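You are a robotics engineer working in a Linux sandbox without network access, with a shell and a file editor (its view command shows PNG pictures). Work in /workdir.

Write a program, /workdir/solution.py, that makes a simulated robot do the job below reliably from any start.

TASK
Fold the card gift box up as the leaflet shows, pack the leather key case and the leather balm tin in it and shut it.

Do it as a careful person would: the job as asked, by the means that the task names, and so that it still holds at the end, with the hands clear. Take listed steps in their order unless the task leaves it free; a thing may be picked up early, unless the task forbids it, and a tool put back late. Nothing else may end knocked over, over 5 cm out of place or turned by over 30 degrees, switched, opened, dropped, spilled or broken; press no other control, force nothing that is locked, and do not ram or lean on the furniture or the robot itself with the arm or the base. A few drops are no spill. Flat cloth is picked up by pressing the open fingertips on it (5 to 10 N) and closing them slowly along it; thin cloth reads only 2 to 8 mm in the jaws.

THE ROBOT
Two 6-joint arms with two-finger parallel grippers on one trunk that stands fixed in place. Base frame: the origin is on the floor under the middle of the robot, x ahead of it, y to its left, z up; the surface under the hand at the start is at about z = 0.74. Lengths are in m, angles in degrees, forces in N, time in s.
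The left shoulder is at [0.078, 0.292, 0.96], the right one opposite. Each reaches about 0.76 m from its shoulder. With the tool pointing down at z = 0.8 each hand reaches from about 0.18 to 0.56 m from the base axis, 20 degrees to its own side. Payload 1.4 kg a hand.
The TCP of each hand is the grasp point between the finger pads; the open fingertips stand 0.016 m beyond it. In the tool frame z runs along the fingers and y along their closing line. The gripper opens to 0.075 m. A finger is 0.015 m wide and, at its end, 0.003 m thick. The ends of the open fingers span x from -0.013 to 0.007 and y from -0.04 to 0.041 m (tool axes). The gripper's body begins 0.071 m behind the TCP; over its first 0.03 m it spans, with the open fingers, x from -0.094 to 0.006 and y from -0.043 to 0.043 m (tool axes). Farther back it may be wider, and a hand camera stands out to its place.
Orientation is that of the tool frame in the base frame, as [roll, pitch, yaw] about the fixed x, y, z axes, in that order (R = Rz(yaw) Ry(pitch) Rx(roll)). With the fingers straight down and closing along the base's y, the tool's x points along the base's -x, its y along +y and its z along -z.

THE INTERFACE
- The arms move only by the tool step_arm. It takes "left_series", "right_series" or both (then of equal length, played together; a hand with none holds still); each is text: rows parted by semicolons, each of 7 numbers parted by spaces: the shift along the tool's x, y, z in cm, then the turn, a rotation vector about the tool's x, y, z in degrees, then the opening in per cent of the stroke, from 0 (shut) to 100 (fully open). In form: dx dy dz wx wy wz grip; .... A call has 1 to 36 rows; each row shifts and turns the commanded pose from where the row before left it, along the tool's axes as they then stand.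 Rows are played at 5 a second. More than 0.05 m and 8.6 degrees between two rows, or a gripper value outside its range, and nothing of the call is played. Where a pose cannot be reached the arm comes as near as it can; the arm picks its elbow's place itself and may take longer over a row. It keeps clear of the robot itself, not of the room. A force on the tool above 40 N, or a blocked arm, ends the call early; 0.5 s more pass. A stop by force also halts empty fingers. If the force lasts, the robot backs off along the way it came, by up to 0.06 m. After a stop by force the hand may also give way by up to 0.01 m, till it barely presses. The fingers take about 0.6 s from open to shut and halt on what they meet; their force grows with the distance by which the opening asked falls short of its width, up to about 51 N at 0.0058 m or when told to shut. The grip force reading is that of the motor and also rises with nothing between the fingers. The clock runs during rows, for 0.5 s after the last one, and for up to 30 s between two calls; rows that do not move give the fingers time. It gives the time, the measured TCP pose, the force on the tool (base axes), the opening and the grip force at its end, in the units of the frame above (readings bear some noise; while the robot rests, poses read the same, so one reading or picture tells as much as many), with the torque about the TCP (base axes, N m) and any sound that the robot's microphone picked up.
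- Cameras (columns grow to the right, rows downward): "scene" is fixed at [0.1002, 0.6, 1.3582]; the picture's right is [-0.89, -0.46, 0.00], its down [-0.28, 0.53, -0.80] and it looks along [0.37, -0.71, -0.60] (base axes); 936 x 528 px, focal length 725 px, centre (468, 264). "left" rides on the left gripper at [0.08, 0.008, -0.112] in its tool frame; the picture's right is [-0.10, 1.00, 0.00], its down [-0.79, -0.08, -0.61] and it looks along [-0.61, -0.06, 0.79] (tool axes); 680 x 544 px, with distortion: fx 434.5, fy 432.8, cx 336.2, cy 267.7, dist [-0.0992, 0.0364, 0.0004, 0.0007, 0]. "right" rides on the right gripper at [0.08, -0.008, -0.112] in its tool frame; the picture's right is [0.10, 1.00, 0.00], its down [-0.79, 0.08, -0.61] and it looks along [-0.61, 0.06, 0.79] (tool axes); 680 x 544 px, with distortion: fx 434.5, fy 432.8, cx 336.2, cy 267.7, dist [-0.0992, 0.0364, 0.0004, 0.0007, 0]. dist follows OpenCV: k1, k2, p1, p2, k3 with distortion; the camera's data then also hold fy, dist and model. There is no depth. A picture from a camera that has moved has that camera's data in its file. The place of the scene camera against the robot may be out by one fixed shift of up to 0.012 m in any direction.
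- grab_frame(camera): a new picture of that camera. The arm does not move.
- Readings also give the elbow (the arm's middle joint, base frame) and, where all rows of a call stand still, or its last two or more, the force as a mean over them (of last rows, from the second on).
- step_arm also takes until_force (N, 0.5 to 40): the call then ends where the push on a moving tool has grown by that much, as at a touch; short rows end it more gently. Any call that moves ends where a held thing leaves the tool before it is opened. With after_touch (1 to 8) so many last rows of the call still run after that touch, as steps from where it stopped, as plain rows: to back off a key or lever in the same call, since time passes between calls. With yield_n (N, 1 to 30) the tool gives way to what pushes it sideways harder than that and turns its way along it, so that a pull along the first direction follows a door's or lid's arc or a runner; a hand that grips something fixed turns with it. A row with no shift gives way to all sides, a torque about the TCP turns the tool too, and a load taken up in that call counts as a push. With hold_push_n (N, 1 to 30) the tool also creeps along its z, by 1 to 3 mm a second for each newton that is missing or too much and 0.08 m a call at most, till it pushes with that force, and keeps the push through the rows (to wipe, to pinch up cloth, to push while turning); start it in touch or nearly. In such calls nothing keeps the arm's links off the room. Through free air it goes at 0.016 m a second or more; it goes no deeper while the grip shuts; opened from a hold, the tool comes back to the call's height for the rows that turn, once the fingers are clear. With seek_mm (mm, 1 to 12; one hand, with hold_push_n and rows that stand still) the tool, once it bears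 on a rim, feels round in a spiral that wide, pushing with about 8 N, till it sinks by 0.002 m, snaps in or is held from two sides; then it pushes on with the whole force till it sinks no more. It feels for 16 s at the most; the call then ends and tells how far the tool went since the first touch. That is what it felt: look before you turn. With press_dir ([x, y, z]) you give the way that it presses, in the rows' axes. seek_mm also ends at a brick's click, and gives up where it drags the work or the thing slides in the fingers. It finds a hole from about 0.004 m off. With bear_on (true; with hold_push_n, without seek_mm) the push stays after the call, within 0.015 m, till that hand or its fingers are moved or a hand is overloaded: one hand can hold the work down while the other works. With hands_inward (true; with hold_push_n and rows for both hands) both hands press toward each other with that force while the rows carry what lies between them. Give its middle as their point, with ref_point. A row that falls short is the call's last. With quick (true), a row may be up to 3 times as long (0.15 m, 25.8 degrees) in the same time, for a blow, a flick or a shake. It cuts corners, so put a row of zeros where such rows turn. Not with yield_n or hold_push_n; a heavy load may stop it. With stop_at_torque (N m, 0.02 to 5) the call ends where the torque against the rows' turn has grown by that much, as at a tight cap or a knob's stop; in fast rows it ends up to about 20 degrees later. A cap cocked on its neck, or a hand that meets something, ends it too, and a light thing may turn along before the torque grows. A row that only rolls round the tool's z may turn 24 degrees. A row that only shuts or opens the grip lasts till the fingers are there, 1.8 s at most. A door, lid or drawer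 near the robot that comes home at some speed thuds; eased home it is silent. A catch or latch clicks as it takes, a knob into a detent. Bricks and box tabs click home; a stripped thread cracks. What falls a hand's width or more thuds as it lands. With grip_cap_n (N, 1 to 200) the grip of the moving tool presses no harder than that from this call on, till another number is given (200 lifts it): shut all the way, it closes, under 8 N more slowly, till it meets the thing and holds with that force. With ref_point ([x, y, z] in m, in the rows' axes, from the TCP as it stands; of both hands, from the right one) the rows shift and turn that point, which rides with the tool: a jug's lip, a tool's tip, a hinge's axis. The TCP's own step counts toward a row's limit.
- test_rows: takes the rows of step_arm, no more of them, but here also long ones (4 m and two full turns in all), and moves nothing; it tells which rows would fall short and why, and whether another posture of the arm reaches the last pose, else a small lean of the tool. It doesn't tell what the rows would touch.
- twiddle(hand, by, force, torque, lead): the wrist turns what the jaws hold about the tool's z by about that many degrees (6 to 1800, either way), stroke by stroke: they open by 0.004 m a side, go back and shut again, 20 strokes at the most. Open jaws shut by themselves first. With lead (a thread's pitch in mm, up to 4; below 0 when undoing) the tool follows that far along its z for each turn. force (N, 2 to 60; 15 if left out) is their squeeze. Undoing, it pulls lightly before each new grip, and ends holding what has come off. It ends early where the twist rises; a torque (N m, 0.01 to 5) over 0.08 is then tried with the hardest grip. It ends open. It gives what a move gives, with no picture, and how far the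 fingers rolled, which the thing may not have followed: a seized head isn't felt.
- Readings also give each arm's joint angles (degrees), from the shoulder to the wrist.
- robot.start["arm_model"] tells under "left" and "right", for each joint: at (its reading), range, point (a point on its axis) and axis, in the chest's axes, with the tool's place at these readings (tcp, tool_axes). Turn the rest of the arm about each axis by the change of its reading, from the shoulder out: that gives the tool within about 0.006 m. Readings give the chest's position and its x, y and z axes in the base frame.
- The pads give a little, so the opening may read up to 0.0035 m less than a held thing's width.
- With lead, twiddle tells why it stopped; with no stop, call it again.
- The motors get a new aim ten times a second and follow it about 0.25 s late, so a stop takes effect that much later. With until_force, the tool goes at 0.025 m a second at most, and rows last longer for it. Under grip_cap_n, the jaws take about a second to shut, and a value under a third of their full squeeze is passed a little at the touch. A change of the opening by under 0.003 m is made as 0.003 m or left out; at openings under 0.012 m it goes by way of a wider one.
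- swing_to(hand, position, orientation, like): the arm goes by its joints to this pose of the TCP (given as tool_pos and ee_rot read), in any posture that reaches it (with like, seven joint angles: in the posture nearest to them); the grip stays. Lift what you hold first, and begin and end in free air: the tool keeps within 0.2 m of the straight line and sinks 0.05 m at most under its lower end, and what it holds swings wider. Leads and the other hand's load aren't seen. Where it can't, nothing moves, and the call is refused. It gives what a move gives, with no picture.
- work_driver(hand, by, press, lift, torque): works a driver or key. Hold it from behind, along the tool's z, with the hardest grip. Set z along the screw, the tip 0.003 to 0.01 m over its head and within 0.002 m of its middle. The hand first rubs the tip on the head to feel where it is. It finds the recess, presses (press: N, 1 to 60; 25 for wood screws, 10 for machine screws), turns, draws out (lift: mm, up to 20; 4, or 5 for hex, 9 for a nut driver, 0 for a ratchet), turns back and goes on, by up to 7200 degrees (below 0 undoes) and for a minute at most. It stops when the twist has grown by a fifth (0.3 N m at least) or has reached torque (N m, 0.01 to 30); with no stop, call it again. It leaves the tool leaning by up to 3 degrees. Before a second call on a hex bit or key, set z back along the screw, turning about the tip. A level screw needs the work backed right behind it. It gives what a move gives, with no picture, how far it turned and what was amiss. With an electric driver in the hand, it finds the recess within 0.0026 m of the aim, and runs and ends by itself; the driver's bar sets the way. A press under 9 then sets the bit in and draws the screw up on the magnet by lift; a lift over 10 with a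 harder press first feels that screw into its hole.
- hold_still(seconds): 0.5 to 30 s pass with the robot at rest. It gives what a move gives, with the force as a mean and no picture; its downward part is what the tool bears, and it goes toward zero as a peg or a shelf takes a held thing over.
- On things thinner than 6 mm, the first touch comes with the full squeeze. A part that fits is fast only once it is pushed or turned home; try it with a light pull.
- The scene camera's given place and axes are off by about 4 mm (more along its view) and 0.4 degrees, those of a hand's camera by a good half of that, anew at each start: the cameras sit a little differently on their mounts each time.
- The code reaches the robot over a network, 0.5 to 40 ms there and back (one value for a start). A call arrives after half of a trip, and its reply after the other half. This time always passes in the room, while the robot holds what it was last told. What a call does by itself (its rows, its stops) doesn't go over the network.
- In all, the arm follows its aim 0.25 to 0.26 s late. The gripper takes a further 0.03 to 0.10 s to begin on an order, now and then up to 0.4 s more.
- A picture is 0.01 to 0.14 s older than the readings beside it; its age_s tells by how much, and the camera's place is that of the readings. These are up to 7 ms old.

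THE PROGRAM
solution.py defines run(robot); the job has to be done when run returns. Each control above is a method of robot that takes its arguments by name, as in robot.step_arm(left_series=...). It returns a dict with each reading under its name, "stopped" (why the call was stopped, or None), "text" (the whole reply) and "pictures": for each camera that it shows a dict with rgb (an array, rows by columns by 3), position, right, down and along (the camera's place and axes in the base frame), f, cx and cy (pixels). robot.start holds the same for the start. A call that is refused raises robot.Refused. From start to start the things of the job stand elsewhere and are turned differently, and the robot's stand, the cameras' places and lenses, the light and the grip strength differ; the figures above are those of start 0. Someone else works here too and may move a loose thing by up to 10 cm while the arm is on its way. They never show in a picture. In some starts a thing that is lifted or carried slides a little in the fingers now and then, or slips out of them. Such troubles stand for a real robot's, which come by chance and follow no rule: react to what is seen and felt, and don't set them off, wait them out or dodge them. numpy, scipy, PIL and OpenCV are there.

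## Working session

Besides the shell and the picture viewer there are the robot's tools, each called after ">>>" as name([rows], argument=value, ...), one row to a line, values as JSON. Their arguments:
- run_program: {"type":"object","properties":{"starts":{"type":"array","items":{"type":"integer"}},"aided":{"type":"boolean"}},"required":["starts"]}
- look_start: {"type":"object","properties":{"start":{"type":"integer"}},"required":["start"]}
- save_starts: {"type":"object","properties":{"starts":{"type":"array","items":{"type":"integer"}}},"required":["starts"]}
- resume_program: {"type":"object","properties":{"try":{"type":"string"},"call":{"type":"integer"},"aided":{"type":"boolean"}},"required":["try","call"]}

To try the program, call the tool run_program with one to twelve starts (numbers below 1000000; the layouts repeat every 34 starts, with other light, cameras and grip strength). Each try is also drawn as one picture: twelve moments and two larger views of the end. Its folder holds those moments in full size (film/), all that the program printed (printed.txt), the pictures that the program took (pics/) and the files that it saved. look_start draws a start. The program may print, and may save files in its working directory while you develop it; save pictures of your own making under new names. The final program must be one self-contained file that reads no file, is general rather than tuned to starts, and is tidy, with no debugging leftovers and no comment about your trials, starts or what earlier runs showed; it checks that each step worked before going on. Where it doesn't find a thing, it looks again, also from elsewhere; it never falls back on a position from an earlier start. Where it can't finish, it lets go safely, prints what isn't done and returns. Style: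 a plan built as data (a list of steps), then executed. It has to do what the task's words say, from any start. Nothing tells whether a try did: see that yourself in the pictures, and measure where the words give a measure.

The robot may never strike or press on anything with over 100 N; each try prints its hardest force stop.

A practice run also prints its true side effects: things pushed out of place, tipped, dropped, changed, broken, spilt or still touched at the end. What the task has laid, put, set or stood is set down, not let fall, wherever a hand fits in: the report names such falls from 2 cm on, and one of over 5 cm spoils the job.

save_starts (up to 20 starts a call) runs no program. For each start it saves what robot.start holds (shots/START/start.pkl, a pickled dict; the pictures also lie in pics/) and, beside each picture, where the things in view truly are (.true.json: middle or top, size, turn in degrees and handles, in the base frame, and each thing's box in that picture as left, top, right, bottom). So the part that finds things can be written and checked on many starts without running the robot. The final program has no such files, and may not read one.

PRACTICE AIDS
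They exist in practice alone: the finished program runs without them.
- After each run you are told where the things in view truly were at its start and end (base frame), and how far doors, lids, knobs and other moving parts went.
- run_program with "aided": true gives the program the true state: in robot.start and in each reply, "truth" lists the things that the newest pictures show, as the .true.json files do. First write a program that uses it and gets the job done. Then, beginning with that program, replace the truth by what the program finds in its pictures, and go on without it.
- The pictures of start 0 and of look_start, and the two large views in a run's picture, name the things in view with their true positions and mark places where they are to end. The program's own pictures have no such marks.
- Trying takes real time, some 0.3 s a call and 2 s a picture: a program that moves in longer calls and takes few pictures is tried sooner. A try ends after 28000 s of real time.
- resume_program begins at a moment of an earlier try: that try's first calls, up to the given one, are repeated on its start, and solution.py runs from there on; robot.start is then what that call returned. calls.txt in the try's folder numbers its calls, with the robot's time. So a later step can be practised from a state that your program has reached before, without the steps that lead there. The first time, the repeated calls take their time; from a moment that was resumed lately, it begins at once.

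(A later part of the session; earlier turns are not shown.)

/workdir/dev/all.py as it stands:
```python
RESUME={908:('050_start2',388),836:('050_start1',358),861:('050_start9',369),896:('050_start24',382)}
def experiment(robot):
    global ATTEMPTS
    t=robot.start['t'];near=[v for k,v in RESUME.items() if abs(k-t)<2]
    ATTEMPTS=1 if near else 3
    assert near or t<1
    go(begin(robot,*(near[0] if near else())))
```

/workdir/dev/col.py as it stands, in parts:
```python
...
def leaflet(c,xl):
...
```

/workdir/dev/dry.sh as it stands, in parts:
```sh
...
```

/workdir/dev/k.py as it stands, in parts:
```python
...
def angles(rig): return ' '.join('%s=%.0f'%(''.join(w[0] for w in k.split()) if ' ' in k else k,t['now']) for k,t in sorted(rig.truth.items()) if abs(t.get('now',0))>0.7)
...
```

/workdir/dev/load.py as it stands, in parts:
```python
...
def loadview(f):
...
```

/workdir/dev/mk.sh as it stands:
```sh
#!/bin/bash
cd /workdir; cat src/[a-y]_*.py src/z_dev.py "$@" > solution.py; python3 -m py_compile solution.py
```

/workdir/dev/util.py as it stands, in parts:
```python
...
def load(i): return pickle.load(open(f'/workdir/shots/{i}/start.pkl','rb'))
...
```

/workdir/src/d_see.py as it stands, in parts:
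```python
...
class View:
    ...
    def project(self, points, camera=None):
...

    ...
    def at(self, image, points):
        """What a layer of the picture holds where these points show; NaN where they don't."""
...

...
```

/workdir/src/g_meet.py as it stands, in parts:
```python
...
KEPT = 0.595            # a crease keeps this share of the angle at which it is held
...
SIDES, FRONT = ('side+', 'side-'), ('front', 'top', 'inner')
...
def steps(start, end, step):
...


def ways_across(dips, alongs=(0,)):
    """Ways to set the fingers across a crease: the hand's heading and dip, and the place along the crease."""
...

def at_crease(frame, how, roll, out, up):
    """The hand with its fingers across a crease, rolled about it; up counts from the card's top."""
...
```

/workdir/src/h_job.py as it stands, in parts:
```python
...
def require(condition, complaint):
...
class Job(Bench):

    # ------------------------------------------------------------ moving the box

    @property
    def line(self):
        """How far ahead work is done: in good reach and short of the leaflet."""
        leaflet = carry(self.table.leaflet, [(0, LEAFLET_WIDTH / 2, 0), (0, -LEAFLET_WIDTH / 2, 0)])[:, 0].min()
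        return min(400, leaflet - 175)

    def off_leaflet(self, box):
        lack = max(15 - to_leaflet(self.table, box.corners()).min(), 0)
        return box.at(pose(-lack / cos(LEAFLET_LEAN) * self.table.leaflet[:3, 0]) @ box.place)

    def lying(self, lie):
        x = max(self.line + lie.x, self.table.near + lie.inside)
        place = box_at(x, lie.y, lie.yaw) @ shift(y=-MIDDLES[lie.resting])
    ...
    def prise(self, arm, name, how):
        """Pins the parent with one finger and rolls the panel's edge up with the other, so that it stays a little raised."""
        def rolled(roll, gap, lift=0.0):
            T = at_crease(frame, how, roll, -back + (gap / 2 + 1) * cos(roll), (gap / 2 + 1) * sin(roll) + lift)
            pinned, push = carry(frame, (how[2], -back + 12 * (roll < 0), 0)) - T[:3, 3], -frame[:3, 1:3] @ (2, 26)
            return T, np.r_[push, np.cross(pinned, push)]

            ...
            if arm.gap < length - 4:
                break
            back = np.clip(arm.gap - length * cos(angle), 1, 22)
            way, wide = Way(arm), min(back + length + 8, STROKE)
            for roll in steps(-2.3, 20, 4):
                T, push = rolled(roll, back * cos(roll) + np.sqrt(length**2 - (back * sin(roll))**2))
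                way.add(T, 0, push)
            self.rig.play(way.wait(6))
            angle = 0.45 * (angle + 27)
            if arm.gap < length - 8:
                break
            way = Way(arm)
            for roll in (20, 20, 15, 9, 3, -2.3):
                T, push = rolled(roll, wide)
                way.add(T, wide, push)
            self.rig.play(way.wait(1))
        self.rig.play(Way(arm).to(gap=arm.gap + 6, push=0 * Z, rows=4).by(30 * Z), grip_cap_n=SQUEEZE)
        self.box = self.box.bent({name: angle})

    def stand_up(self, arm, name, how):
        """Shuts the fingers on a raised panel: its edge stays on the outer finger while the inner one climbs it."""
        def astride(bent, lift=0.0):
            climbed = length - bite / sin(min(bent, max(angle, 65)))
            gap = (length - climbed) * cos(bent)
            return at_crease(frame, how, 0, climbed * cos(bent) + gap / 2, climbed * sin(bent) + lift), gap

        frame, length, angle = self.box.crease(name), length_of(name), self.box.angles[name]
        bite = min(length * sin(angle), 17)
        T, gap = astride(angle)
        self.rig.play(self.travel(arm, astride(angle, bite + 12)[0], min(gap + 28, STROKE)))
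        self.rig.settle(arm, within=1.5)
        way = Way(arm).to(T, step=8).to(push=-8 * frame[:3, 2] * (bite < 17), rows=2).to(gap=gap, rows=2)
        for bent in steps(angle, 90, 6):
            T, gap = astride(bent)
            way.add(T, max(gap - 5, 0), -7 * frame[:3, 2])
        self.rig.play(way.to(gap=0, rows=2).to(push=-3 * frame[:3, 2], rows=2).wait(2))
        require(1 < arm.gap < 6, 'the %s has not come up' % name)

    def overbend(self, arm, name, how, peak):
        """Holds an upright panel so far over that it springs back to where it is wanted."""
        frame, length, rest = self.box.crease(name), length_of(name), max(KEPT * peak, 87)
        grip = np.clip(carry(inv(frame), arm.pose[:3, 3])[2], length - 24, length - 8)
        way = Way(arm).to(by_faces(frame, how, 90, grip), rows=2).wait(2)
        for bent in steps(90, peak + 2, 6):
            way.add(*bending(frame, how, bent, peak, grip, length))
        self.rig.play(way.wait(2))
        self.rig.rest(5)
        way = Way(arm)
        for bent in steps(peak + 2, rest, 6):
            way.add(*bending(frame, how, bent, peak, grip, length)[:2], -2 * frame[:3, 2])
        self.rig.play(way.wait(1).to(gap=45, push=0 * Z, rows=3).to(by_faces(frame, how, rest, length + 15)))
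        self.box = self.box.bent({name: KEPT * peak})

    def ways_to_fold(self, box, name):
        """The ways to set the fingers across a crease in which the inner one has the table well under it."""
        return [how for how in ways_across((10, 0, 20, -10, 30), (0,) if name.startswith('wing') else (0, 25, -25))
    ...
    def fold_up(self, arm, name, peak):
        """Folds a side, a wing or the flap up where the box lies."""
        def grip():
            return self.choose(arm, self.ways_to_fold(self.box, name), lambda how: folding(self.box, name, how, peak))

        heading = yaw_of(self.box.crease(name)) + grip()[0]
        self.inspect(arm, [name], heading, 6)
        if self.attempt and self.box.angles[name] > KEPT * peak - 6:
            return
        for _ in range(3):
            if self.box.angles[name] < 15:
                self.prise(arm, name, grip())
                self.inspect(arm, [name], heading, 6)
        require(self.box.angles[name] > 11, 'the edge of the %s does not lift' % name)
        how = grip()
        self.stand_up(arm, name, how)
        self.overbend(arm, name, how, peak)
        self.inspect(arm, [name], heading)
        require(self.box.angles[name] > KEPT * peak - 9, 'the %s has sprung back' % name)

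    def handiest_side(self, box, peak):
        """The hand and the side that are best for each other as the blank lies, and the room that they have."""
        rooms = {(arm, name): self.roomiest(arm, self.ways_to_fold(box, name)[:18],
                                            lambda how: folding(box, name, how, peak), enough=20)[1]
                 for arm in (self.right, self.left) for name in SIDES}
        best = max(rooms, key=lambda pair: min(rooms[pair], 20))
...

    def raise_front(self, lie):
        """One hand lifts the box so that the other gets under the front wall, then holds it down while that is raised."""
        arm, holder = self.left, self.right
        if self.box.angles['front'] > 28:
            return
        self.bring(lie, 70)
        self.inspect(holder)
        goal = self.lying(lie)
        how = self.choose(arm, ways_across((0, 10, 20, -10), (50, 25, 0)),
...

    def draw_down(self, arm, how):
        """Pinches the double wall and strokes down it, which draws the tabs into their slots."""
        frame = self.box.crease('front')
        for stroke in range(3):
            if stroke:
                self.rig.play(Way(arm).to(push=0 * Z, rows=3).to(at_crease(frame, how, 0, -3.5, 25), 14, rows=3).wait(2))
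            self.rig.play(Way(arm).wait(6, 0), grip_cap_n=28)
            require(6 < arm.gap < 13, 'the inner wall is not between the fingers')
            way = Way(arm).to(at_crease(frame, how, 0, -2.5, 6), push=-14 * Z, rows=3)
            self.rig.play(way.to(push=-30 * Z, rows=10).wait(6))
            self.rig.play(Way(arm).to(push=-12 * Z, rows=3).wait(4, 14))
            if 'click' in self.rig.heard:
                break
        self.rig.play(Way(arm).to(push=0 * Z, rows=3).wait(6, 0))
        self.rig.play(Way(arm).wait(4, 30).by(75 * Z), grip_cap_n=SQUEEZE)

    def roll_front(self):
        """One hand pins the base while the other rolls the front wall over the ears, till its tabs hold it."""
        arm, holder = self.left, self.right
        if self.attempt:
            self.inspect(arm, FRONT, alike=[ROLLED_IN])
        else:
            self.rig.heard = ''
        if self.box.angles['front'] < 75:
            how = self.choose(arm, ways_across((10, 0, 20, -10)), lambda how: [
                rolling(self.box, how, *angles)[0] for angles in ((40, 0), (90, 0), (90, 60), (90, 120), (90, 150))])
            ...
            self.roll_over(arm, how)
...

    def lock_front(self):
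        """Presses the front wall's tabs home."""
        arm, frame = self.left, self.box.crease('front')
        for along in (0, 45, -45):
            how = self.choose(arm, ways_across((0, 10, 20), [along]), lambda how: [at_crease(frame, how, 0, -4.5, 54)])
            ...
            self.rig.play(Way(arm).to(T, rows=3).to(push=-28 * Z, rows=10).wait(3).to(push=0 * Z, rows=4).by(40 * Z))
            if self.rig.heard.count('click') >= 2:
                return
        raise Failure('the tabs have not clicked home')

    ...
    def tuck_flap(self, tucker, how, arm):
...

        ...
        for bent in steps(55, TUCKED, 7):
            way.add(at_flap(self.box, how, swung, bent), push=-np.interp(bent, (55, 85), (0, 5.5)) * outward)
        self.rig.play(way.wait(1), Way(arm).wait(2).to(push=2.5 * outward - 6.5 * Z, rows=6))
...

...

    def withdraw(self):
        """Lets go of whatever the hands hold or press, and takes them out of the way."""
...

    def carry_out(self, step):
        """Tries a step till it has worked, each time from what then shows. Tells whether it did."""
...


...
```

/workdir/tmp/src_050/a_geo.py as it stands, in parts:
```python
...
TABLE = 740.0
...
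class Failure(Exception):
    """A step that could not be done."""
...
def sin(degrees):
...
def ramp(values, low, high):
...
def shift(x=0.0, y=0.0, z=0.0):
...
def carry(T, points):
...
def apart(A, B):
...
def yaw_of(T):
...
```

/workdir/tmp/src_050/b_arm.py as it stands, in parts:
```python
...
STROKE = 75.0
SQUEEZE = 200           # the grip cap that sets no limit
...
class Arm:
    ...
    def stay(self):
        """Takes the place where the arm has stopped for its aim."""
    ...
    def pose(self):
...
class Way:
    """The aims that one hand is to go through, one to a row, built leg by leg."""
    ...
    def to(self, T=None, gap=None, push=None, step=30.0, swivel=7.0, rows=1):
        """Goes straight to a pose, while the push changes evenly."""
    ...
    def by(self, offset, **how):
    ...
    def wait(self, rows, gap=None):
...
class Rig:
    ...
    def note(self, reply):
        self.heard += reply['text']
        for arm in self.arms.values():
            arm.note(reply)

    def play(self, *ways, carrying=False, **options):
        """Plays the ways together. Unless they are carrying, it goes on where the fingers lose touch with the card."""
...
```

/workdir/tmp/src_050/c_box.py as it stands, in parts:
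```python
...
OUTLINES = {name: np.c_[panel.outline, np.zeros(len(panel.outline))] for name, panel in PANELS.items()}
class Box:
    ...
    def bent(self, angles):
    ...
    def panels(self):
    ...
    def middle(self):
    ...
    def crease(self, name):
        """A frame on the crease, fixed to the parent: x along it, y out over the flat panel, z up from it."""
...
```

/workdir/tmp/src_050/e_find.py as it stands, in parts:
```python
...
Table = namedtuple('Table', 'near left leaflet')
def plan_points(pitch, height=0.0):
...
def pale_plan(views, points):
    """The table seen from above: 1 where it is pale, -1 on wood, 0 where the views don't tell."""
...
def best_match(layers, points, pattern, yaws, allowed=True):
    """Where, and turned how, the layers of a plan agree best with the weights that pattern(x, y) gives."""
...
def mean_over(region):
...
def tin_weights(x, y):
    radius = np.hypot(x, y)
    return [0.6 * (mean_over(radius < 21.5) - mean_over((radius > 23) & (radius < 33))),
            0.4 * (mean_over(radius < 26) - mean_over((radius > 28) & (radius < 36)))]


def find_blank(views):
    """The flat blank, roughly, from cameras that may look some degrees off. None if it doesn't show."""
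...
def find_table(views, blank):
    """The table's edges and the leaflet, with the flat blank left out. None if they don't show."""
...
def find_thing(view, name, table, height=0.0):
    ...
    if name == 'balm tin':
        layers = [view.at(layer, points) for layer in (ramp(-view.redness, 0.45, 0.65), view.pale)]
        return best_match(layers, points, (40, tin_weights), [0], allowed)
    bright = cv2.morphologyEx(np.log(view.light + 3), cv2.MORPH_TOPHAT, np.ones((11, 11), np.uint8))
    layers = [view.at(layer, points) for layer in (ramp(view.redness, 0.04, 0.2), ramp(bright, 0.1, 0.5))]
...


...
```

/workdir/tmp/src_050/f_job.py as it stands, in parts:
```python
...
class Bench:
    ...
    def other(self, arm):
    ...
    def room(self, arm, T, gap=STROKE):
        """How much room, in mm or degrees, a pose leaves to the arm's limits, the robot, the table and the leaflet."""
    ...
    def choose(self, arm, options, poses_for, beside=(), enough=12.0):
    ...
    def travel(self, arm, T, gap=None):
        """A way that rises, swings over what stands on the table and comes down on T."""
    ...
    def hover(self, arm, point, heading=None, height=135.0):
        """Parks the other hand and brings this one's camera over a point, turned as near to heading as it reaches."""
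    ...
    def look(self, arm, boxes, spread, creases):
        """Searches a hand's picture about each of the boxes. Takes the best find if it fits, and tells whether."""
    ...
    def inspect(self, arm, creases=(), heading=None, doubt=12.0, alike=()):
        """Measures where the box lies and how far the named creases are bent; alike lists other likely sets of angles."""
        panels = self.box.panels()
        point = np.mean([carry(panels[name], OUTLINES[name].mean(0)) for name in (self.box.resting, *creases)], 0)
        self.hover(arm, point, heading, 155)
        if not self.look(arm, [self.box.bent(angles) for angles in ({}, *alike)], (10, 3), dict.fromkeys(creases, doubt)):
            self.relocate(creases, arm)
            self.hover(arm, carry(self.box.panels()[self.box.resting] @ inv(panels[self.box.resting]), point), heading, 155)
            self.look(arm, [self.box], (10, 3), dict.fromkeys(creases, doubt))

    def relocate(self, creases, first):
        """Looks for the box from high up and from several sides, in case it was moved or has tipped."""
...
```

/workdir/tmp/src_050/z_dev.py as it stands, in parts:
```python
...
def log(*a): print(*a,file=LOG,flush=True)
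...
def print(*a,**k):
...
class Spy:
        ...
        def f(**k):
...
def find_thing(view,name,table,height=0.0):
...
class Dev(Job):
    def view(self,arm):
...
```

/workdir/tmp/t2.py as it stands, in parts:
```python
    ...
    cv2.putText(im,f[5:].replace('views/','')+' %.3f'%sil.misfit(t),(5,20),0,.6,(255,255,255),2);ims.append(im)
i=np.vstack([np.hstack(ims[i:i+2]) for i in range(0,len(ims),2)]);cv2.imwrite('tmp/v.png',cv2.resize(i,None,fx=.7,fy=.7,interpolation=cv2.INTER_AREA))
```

```bash
cd /workdir; cat > tmp/edit1.py <<'E'
import re
def sub(f,a,b):
    s=open(f).read();assert s.count(a)==1,(f,s.count(a),a);open(f,'w').write(s.replace(a,b))
J='src/h_job.py'
sub('src/b_arm.py',"""            for arm in self.arms.values():
                arm.told = arm.read
                arm.stay()
""","""            for side, arm in self.arms.items():
                arm.told = stops[done][side][0] if stopped == 'out of reach' else arm.read
                arm.stay()
""")
sub('src/f_job.py',"""        panels = self.box.panels()
        point = np.mean([carry(panels[name], OUTLINES[name].mean(0)) for name in (self.box.resting, *creases)], 0)
        self.hover(arm, point, heading, 155)
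        if not self.look(arm, [self.box.bent(angles) for angles in ({}, *alike)], (10, 3), dict.fromkeys(creases, doubt)):
            self.relocate(creases, arm)
            self.hover(arm, carry(self.box.panels()[self.box.resting] @ inv(panels[self.box.resting]), point), heading, 155)
""","""        def middle():
            return np.mean([self.box.middle] + [carry(self.box.panels()[name], OUTLINES[name].mean(0)) for name in creases], 0)

        self.hover(arm, middle(), heading, 155)
        if not self.look(arm, [self.box.bent(angles) for angles in ({}, *alike)], (10, 3), dict.fromkeys(creases, doubt)):
            self.relocate(creases, arm)
            self.hover(arm, middle(), heading, 155)
""")
sub(J,"-frame[:3, 1:3] @ (2, 26)","-frame[:3, 1:3] @ (2, (26, 22)[self.attempt % 2])")
sub(J,"""            angle = 0.45 * (angle + 27)
            if arm.gap < length - 8:
                break
""","""            if arm.gap < length - 8:
                break
            angle = 0.45 * (angle + 27)
""")
sub(J,"bite = min(length * sin(angle), 17)","bite = length * sin(min(angle, 18))")
sub(J,"(bite < 17), rows=2)","(angle < 19), rows=2)")
sub(J,"for bent in steps(angle, 90, 6):\n            T, gap = astride(bent)","for bent in np.geomspace(angle, 90, 17)[1:]:\n            T, gap = astride(bent)")
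sub(J,""".to(push=-3 * frame[:3, 2], rows=2).wait(2))
        require(1 < arm.gap < 6, 'the %s has not come up' % name)""",""".to(push=-3 * frame[:3, 2], rows=2).wait(3))
        require(1 < arm.gap < 10, 'the %s has not come up' % name)""")
sub(J,'''so far over that it springs back to where it is wanted."""''','''so far over that it springs back to where it is wanted.

        Tells whether the fingers held it far enough from the crease to get there.
        """''')
sub(J,"""        self.box = self.box.bent({name: KEPT * peak})

    def ways_to_fold""","""        self.box = self.box.bent({name: KEPT * peak})
        return grip > 26.5

    def ways_to_fold""")
sub(J,"""        if self.attempt and self.box.angles[name] > KEPT * peak - 6:
            return
        for _ in range(3):
            if self.box.angles[name] < 15:
                self.prise(arm, name, grip())
                self.inspect(arm, [name], heading, 6)
        require(self.box.angles[name] > 11, 'the edge of the %s does not lift' % name)
        how = grip()
        self.stand_up(arm, name, how)
        self.overbend(arm, name, how, peak)
        self.inspect(arm, [name], heading)
        require(self.box.angles[name] > KEPT * peak - 9, 'the %s has sprung back' % name)
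""","""        for _ in range(3):
            if self.box.angles[name] < 14.5:
                self.prise(arm, name, grip())
                felt = self.box.angles[name]
                self.inspect(arm, [name], heading, 6)
                self.box = self.box.bent({name: max(self.box.angles[name], felt - (5 if name in SIDES else 2))})
        require(self.box.angles[name] > 11, 'the edge of the %s does not lift' % name)
        for _ in range(2):
            how = grip()
            self.stand_up(arm, name, how)
            well_held = self.overbend(arm, name, how, peak)
            self.inspect(arm, [name], heading)
            if well_held and self.box.angles[name] > KEPT * peak - 9:
                return
        raise Failure('the %s has sprung back' % name)
""")
s=open(J).read()
a=s.index("    def draw_down(");b=s.index("    def roll_front(")
s=s[:a]+'''    def draw_down(self, arm, how):
        """Pinches the double wall and strokes down it, which draws the tabs into their slots."""
        frame = self.box.crease('front')
        for stroke in range(3):
            if stroke:
                self.rig.play(Way(arm).to(push=0 * Z, rows=3).to(at_crease(frame, how, 0, -3.5, 25), 14, rows=3).wait(2))
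            self.rig.play(Way(arm).wait(6, 0), grip_cap_n=28)
            if arm.gap > 11:
                arm.stay()
                self.rig.play(Way(arm).wait(3, arm.gap + 6).wait(6, 0), grip_cap_n=SQUEEZE)
            require(6 < arm.gap < 13, 'the inner wall is not between the fingers')
            if self.tabs_home:
                break
            height = carry(inv(frame), arm.pose[:3, 3])[2]
            way = Way(arm).to(at_crease(frame, how, 0, -2.5, max(height - 11, 6)), push=-14 * Z, rows=3)
            self.rig.play(way.to(push=-29 * Z, rows=10).wait(6))
            self.rig.play(Way(arm).to(push=-12 * Z, rows=3).wait(4, 14))
            if self.tabs_home:
                self.rig.play(Way(arm).to(push=0 * Z, rows=3).wait(6, 0))
                break
        self.rig.play(Way(arm).to(gap=30, push=0 * Z, rows=4).by(75 * Z), grip_cap_n=SQUEEZE)

'''+s[b:]
open(J,'w').write(s)
sub(J,"""    def raise_front(self, lie):""","""    @property
    def tabs_home(self):
        return self.rig.heard.count('click') >= 2

    def raise_front(self, lie):""")
sub(J,'''        """Presses the front wall's tabs home."""
        arm, frame = self.left, self.box.crease('front')
''','''        """Presses the front wall's tabs home; while they have not clicked, it first strokes down the wall again."""
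        arm, frame = self.left, self.box.crease('front')
        if not self.tabs_home:
            how = self.choose(arm, ways_across((10, 0, 20)), lambda how: [at_crease(frame, how, 0, -7, up) for up in (6, 80)])
            self.rig.play(self.travel(arm, at_crease(frame, how, 0, -7, 70), 44).to(at_crease(frame, how, 0, -7, 18), step=12))
            self.draw_down(arm, how)
            self.inspect(arm)
            frame = self.box.crease('front')
''')
sub(J,"if self.rig.heard.count('click') >= 2:\n                return","if self.tabs_home:\n                return")
sub(J,"(55, 85), (0, 5.5)","(55, 85), (0, 4.5)")
s=open(J).read()
a=s.index("    def withdraw(");b=s.index("    def carry_out(")
s=s[:a]+'''    def relieve(self, arm):
        arm.stay()
        arm.trim = np.zeros(6)
        self.rig.play(Way(arm).wait(2))

    def back_off(self, arm):
        way = Way(arm).wait(3, min(arm.gap + 25, STROKE) if arm.gap > 1 else 0)
        if self.box and arm.pose[2, 3] < TABLE + self.box.top:
            backs = np.linspace(60 + 130 * norm(arm.pose[:2, 2]), 0, 6)
            way.to(next((T for T in (arm.pose @ shift(z=-back) for back in backs) if self.room(arm, T) > 0), arm.pose))
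        self.rig.play(way, grip_cap_n=SQUEEZE)

    def withdraw(self):
        """Lets go of whatever the hands hold or press, and takes them out of the way."""
        for arm in (self.right, self.left):
            for act, hand in ((self.relieve, self.other(arm)), (self.relieve, arm), (self.back_off, arm), (self.park, arm)):
                try:
                    act(hand)
                except (Failure, self.rig.robot.Refused) as trouble:
                    print('While letting go: %s' % trouble)

'''+s[b:]
open(J,'w').write(s)
E
python3 tmp/edit1.py && dev/mk.sh dev/all.py && (time dev/dry.sh) 2>&1 | tail -40
```

```text
[pack the key case] !! hover:7<find , 'left')  24:-1 31:-1 33:-1 

real	3m19.333s
user	6m27.717s
sys	0m1.609s
```

```bash
cd /workdir; cat > tmp/edit2.py <<'E'
exec(open('tmp/edit1.py').read().split("sub('src/b_arm")[0])
s=open(J).read()
a=s.index("    def draw_down(");b=s.index("    def roll_front(")
s=s[:a]+'''    def draw_down(self, arm, how):
        """Pinches the double wall and strokes down it, which draws the tabs into their slots."""
        frame = self.box.crease('front')
        for strokes in range(4):
            self.rig.play(Way(arm).wait(6, 0), grip_cap_n=28)
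            if arm.gap > 11:
                arm.stay()
                self.rig.play(Way(arm).wait(3, arm.gap + 6).wait(6, 0), grip_cap_n=SQUEEZE)
            require(6 < arm.gap < 13, 'the inner wall is not between the fingers')
            if self.tabs_home or strokes == 3:
                break
            height = carry(inv(frame), arm.pose[:3, 3])[2]
            way = Way(arm).to(at_crease(frame, how, 0, -2.5, max(height - 11, 6)), push=-14 * Z, rows=3)
            self.rig.play(way.to(push=-29 * Z, rows=10).wait(6))
            self.rig.play(Way(arm).to(push=-12 * Z, rows=3).wait(4, 14).to(push=0 * Z, rows=3)
                          .to(at_crease(frame, how, 0, -3.5, 25), rows=3).wait(2))
        self.rig.play(Way(arm).to(gap=30, push=0 * Z, rows=4).by(75 * Z), grip_cap_n=SQUEEZE)

'''+s[b:]
open(J,'w').write(s)
E
python3 tmp/edit2.py; cat > tmp/w3.py <<'E'
exec(open('dev/load.py').read())
import re
ds=sorted(glob.glob('runs/050_*'))+sorted(glob.glob('runs/049_*'))
for d in ds[int(sys.argv[1])::2]:
    fs=sorted(glob.glob(d+'/views/*.pkl'))[:6];V=[loadview(f) for f in fs];views=[v[0] for v in V];t=V[0][1]
    pts=plan_points(6);sc=best_match([pale_plan(views,pts)],pts,(330,blank_weights),range(0,360,6))[0]
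    b=find_blank(views);tb=find_table(views,b);L=open(d+'/log.txt').read()
    old=re.findall(r'table (\[.*?\])',L)[-1]
    out='%s sc%.2f err %.0f %.0f tab %s old %s'%(d[5:],sc,*apart(b.place,t.place),np.round([*tb[:2],*tb.leaflet[:2,3],yaw_of(tb.leaflet)]).astype(int) if tb else None,old)
    for l in L.split('\n'):
        m=re.match(r'\s*(\d+) find (balm tin|key case) (\S+) \[(\S+) (\S+)\]',l)
        if m:
            v,_,_,D=loadview(d+'/views/%03d.pkl'%int(m[1]));s,P=find_thing(v,m[2],Table(*D['table']))
            dd=norm(P[:2,3]-(float(m[4]),float(m[5])))
            if abs(s-float(m[3]))>0.08 or dd>4 or s<.45: out+=' | %s %.2f>%.2f d%.0f'%(m[2][0],float(m[3]),s,dd)
    print(out,flush=True)
E
export OMP_NUM_THREADS=1; python3 tmp/w3.py 0 > tmp/o0.txt & python3 tmp/w3.py 1 > tmp/o1.txt; wait; cat tmp/o0.txt tmp/o1.txt | sed -E 's/ +/ /g'; grep -B1 -A1 "hover:7" /tmp/fake_24.txt
```

```text
050_start0 sc2.10 err 9 1 tab [168 544 608 -76 -4] old [192 548 620 -72 -8] | b 0.45>0.36 d2
050_start10 sc2.37 err 9 3 tab [328 656 760 -84 -6] old [328 640 740 -60 -12] | b 0.46>0.43 d3
050_start20 sc2.22 err 6 3 tab [ 196 444 556 -248 -2] old [184 444 564 -252 2]
050_start24 sc2.69 err 9 0 tab [ 328 456 740 -268 -12] old [328 440 724 -264 -10] | b 0.50>0.39 d2
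050_start27 sc2.03 err 17 5 tab [360 584 760 -88 -12] old [384 600 804 -120 -10]
050_start31 sc2.74 err 18 1 tab [ 324 428 744 -192 -22] old [328 440 764 -160 -14]
049_start0 sc2.09 err 10 1 tab [168 544 608 -76 -4] old [192 548 620 -72 -8]
049_start23 sc2.76 err 9 3 tab [ 180 632 624 -108 16] old [180 648 620 -84 18]
049_start26 sc2.06 err 19 6 tab [ 336 488 760 -220 -2] old [320 496 708 -184 -6]
049_start3 sc2.45 err 8 4 tab [ 180 592 608 -168 4] old [184 596 584 -132 2]
050_start1 sc2.40 err 2 0 tab [ 232 544 608 -184 -8] old [236 544 620 -188 -8] | b 0.50>0.36 d2
050_start2 sc1.57 err 13 3 tab [ 288 544 708 -152 2] old [296 544 700 -192 2] | b 0.47>0.42 d2
050_start23 sc2.79 err 4 3 tab [ 180 632 628 -120 18] old [180 648 624 -92 20] | b 0.48>0.39 d2
050_start26 sc2.06 err 19 6 tab [ 336 488 760 -216 -2] old [320 496 712 -176 -6] | b 0.43>0.37 d2
050_start3 sc2.43 err 8 4 tab [ 180 592 608 -168 4] old [184 596 584 -132 2]
050_start9 sc2.00 err 9 2 tab [292 604 708 -60 6] old [272 600 672 -60 -2] | b 0.47>0.41 d3
049_start1 sc2.42 err 2 0 tab [ 232 544 608 -184 -8] old [240 544 620 -188 -8]
049_start24 sc2.70 err 9 0 tab [ 328 456 740 -264 -12] old [328 440 724 -264 -10]
049_start27 sc2.03 err 17 5 tab [360 584 760 -88 -12] old [384 600 804 -120 -10]
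049_start9 sc2.00 err 9 2 tab [296 604 704 -52 4] old [272 604 672 -60 -2]
24 t=761
   [pack the key case] !! 245 hover:7<find (-1, 'left', 3, 15)
```

```bash
cd /workdir; cat > tmp/w4.py <<'E'
exec(open('dev/load.py').read())
import re
ims=[]
for d in sorted(glob.glob('runs/050_*')):
    L=open(d+'/log.txt').read();out=d[9:]
    for l in L.split('\n'):
        m=re.match(r'\s*(\d+) find (balm tin|key case) (\S+) \[(\S+) (\S+)\]',l)
        if m:
            v,_,_,D=loadview(d+'/views/%03d.pkl'%int(m[1]));T=Table(*D['table']);s,P=find_thing(v,m[2],T)
            c=v.project(P[:3,3]+20*Z).astype(int)
            if m[2][0]=='b' and s<.44:
                cut=lambda a:cv2.getRectSubPix(a,(160,160),tuple(map(float,c)))
                ims.append(np.vstack([cut(v.rgb[...,::-1].copy())]+[cv2.cvtColor(cut(np.uint8(a*255)),cv2.COLOR_GRAY2BGR) for a in(ramp(-v.redness,.45,.65),v.pale)]))
            cv2.circle(v.hidden,tuple(c),110 if m[2][0]=='b' else 150,1,-1);s2,_=find_thing(v,m[2],T)
            out+=' %s%.0f>%.0f(%.0f)'%(m[2][0],100*float(m[3]),100*s,100*s2)
    print(out,flush=True)
cv2.imwrite('tmp/v.png',np.hstack(ims[:8]))
E
python3 tmp/w4.py
```

```text
start0 b74>74(18) b73>73(22) k65>65(5) k65>65(5) k66>66(7) k69>71(20) b71>71(22) b45>36(20)
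start1 b75>74(19) b76>76(15) k68>68(7) k67>67(7) k69>69(9) k76>79(24) b70>70(14) b50>36(20)
start10 b82>82(18) b81>81(21) k75>75(4) k73>73(3) k75>75(4) k79>79(7) k73>78(23) b80>80(37) b46>43(24)
start2 b81>80(18) b82>81(12) k72>72(10) k72>72(15) k78>78(11) k73>73(21) b80>79(29) b47>42(20)
start20 b70>71(23) b76>75(13) k66>66(3) k66>66(7)
start23 b81>82(19) b81>82(25) k71>71(3) k71>71(6) k71>71(8) k70>72(24) b81>81(23) b48>39(19)
start24 b81>80(20) b75>77(21) b78>80(23) b81>81(11) k66>66(9) k67>67(7) k69>69(6) k72>77(18) b79>79(12) b50>39(19)
start26 b76>78(18) b81>81(7) k73>73(9) k73>73(7) k74>74(7) k74>78(19) b79>80(22) b43>37(19)
start27 b80>81(25) b82>82(21) k67>68(8) k67>67(14) k69>69(11) k66>68(18) b80>81(16) b51>45(23)
start3 b76>76(19) b76>75(18) k74>74(2) k72>72(6)
start31 b80>80(23) b82>82(10) k60>61(6) k62>62(10)
start9 b79>79(18) b80>80(18) k73>73(10) k76>76(11) k76>76(10) k73>75(23) b78>78(19) b47>41(22)
```

View /workdir/tmp/v.png

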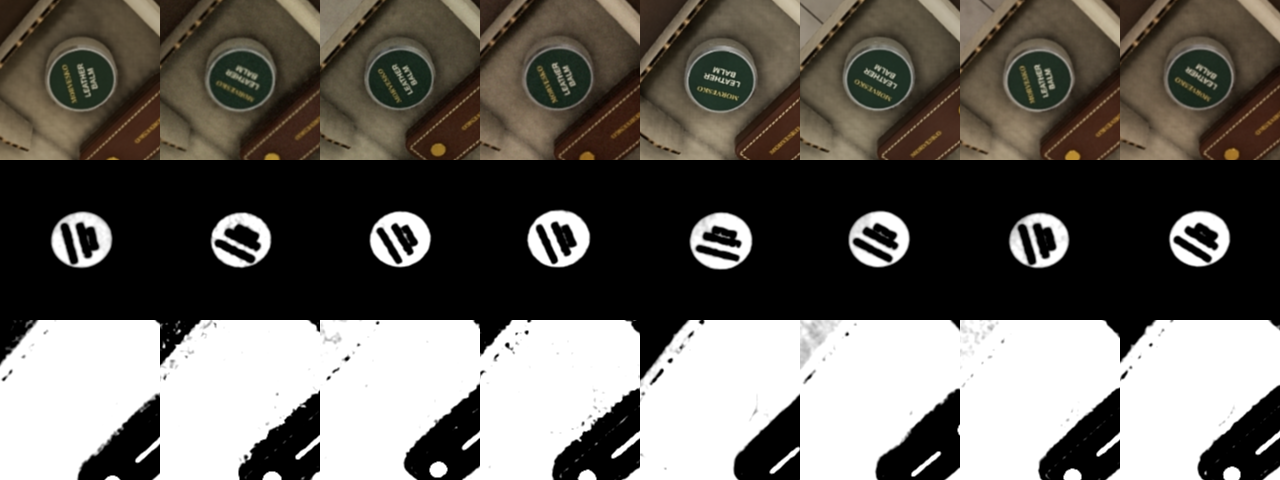

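```bash
cd /workdir; cat > tmp/edit3.py <<'E'
exec(open('tmp/edit1.py').read().split("sub('src/b_arm")[0])
F='src/e_find.py'
sub(F,"""    return [0.6 * (mean_over(radius < 21.5) - mean_over((radius > 23) & (radius < 33))),
            0.4 * (mean_over(radius < 26) - mean_over((radius > 28) & (radius < 36)))]
""","""    return [0.8 * (mean_over(radius < 21.5) - mean_over((radius > 23) & (radius < 33)))]
""")
sub(F,"""        layers = [view.at(layer, points) for layer in (ramp(-view.redness, 0.45, 0.65), view.pale)]
        return best_match(layers, points, (40, tin_weights), [0], allowed)
""","""        label = cv2.morphologyEx(ramp(-view.redness, 0.45, 0.65), cv2.MORPH_CLOSE, np.ones((17, 17), np.uint8))
        return best_match([view.at(label, points)], points, (40, tin_weights), [0], allowed)
""")
E
python3 tmp/edit3.py; cat > tmp/w4.py <<'E'
exec(open('dev/load.py').read())
import re
for d in sorted(glob.glob('runs/050_*')):
    L=open(d+'/log.txt').read();out=d[9:];first=True
    for l in L.split('\n'):
        m=re.match(r'\s*(\d+) find (balm tin) (\S+) \[(\S+) (\S+)\].*err \[(\S+) (\S+)\]',l)
        if m:
            v,_,_,D=loadview(d+'/views/%03d.pkl'%int(m[1]));T=Table(*D['table']);s,P=find_thing(v,m[2],T)
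            true=np.array([float(m[4])-float(m[6]),float(m[5])-float(m[7])])
            if first:
                first=False;r=[find_thing(loadview(f)[0],m[2],T) for f in sorted(glob.glob(d+'/views/*.pkl'))[:6]]
                out+=' ov '+' '.join('%.0f/%.0f'%(100*a,norm(b[:2,3]-true)) for a,b in r)+' |'
            c=v.project(P[:3,3]+20*Z).astype(int)
            cv2.circle(v.hidden,tuple(c),110,1,-1);s2,_=find_thing(v,m[2],T)
            out+=' %.0f(%.0f) e%.0f/%.0f'%(100*s,100*s2,norm(P[:2,3]-true),np.hypot(float(m[6]),float(m[7])))
    print(out,flush=True)
E
python3 tmp/w4.py
```

```text
start0 ov 69/11 0/818 64/15 49/40 0/818 0/818 | 68(0) e3/3 67(0) e6/6 67(0) e6/6 74(0) e1/2
start1 ov 66/29 0/799 62/13 47/6 0/105 0/799 | 75(0) e2/2 69(1) e6/6 65(0) e6/6 78(0) e0/2
start10 ov 68/18 0/424 79/28 29/6 0/218 0/896 | 78(0) e5/5 79(0) e5/6 79(28) e6/5 79(0) e2/1
start2 ov 62/62 0/805 71/55 77/26 0/127 0/304 | 76(0) e5/7 80(9) e8/8 79(0) e8/8 80(0) e1/1
start20 ov 57/24 0/700 62/1 74/20 41/9 26/17 | 62(0) e3/3 71(0) e8/8
start23 ov 80/13 0/890 77/16 0/890 0/274 3/388 | 80(0) e1/1 79(0) e2/2 79(12) e3/2 79(0) e3/1
start24 ov 65/24 0/709 7/18 70/13 73/8 69/13 | 79(0) e6/6 78(0) e6/7 78(0) e6/7 76(0) e7/8 78(0) e7/8 78(0) e1/1
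start26 ov 74/38 0/764 10/345 76/38 76/5 76/32 | 77(0) e5/5 80(0) e7/7 79(0) e7/7 76(0) e2/4
start27 ov 67/32 0/575 70/28 44/56 0/838 20/48 | 79(0) e6/8 79(18) e8/8 79(9) e8/8 79(14) e1/1
start3 ov 71/17 0/800 65/22 31/21 1/214 3/39 | 73(0) e2/2 73(9) e4/6
start31 ov 72/40 0/665 72/17 50/17 78/3 50/13 | 79(0) e4/4 78(0) e8/8
start9 ov 78/34 0/865 75/37 0/865 0/865 0/352 | 78(0) e4/4 74(6) e8/8 76(11) e5/6 79(0) e2/1
```

```bash
cd /workdir; dev/mk.sh dev/all.py && dev/dry.sh 0 4 && cp -r src tmp/src_053
```

```text
(no output)
```

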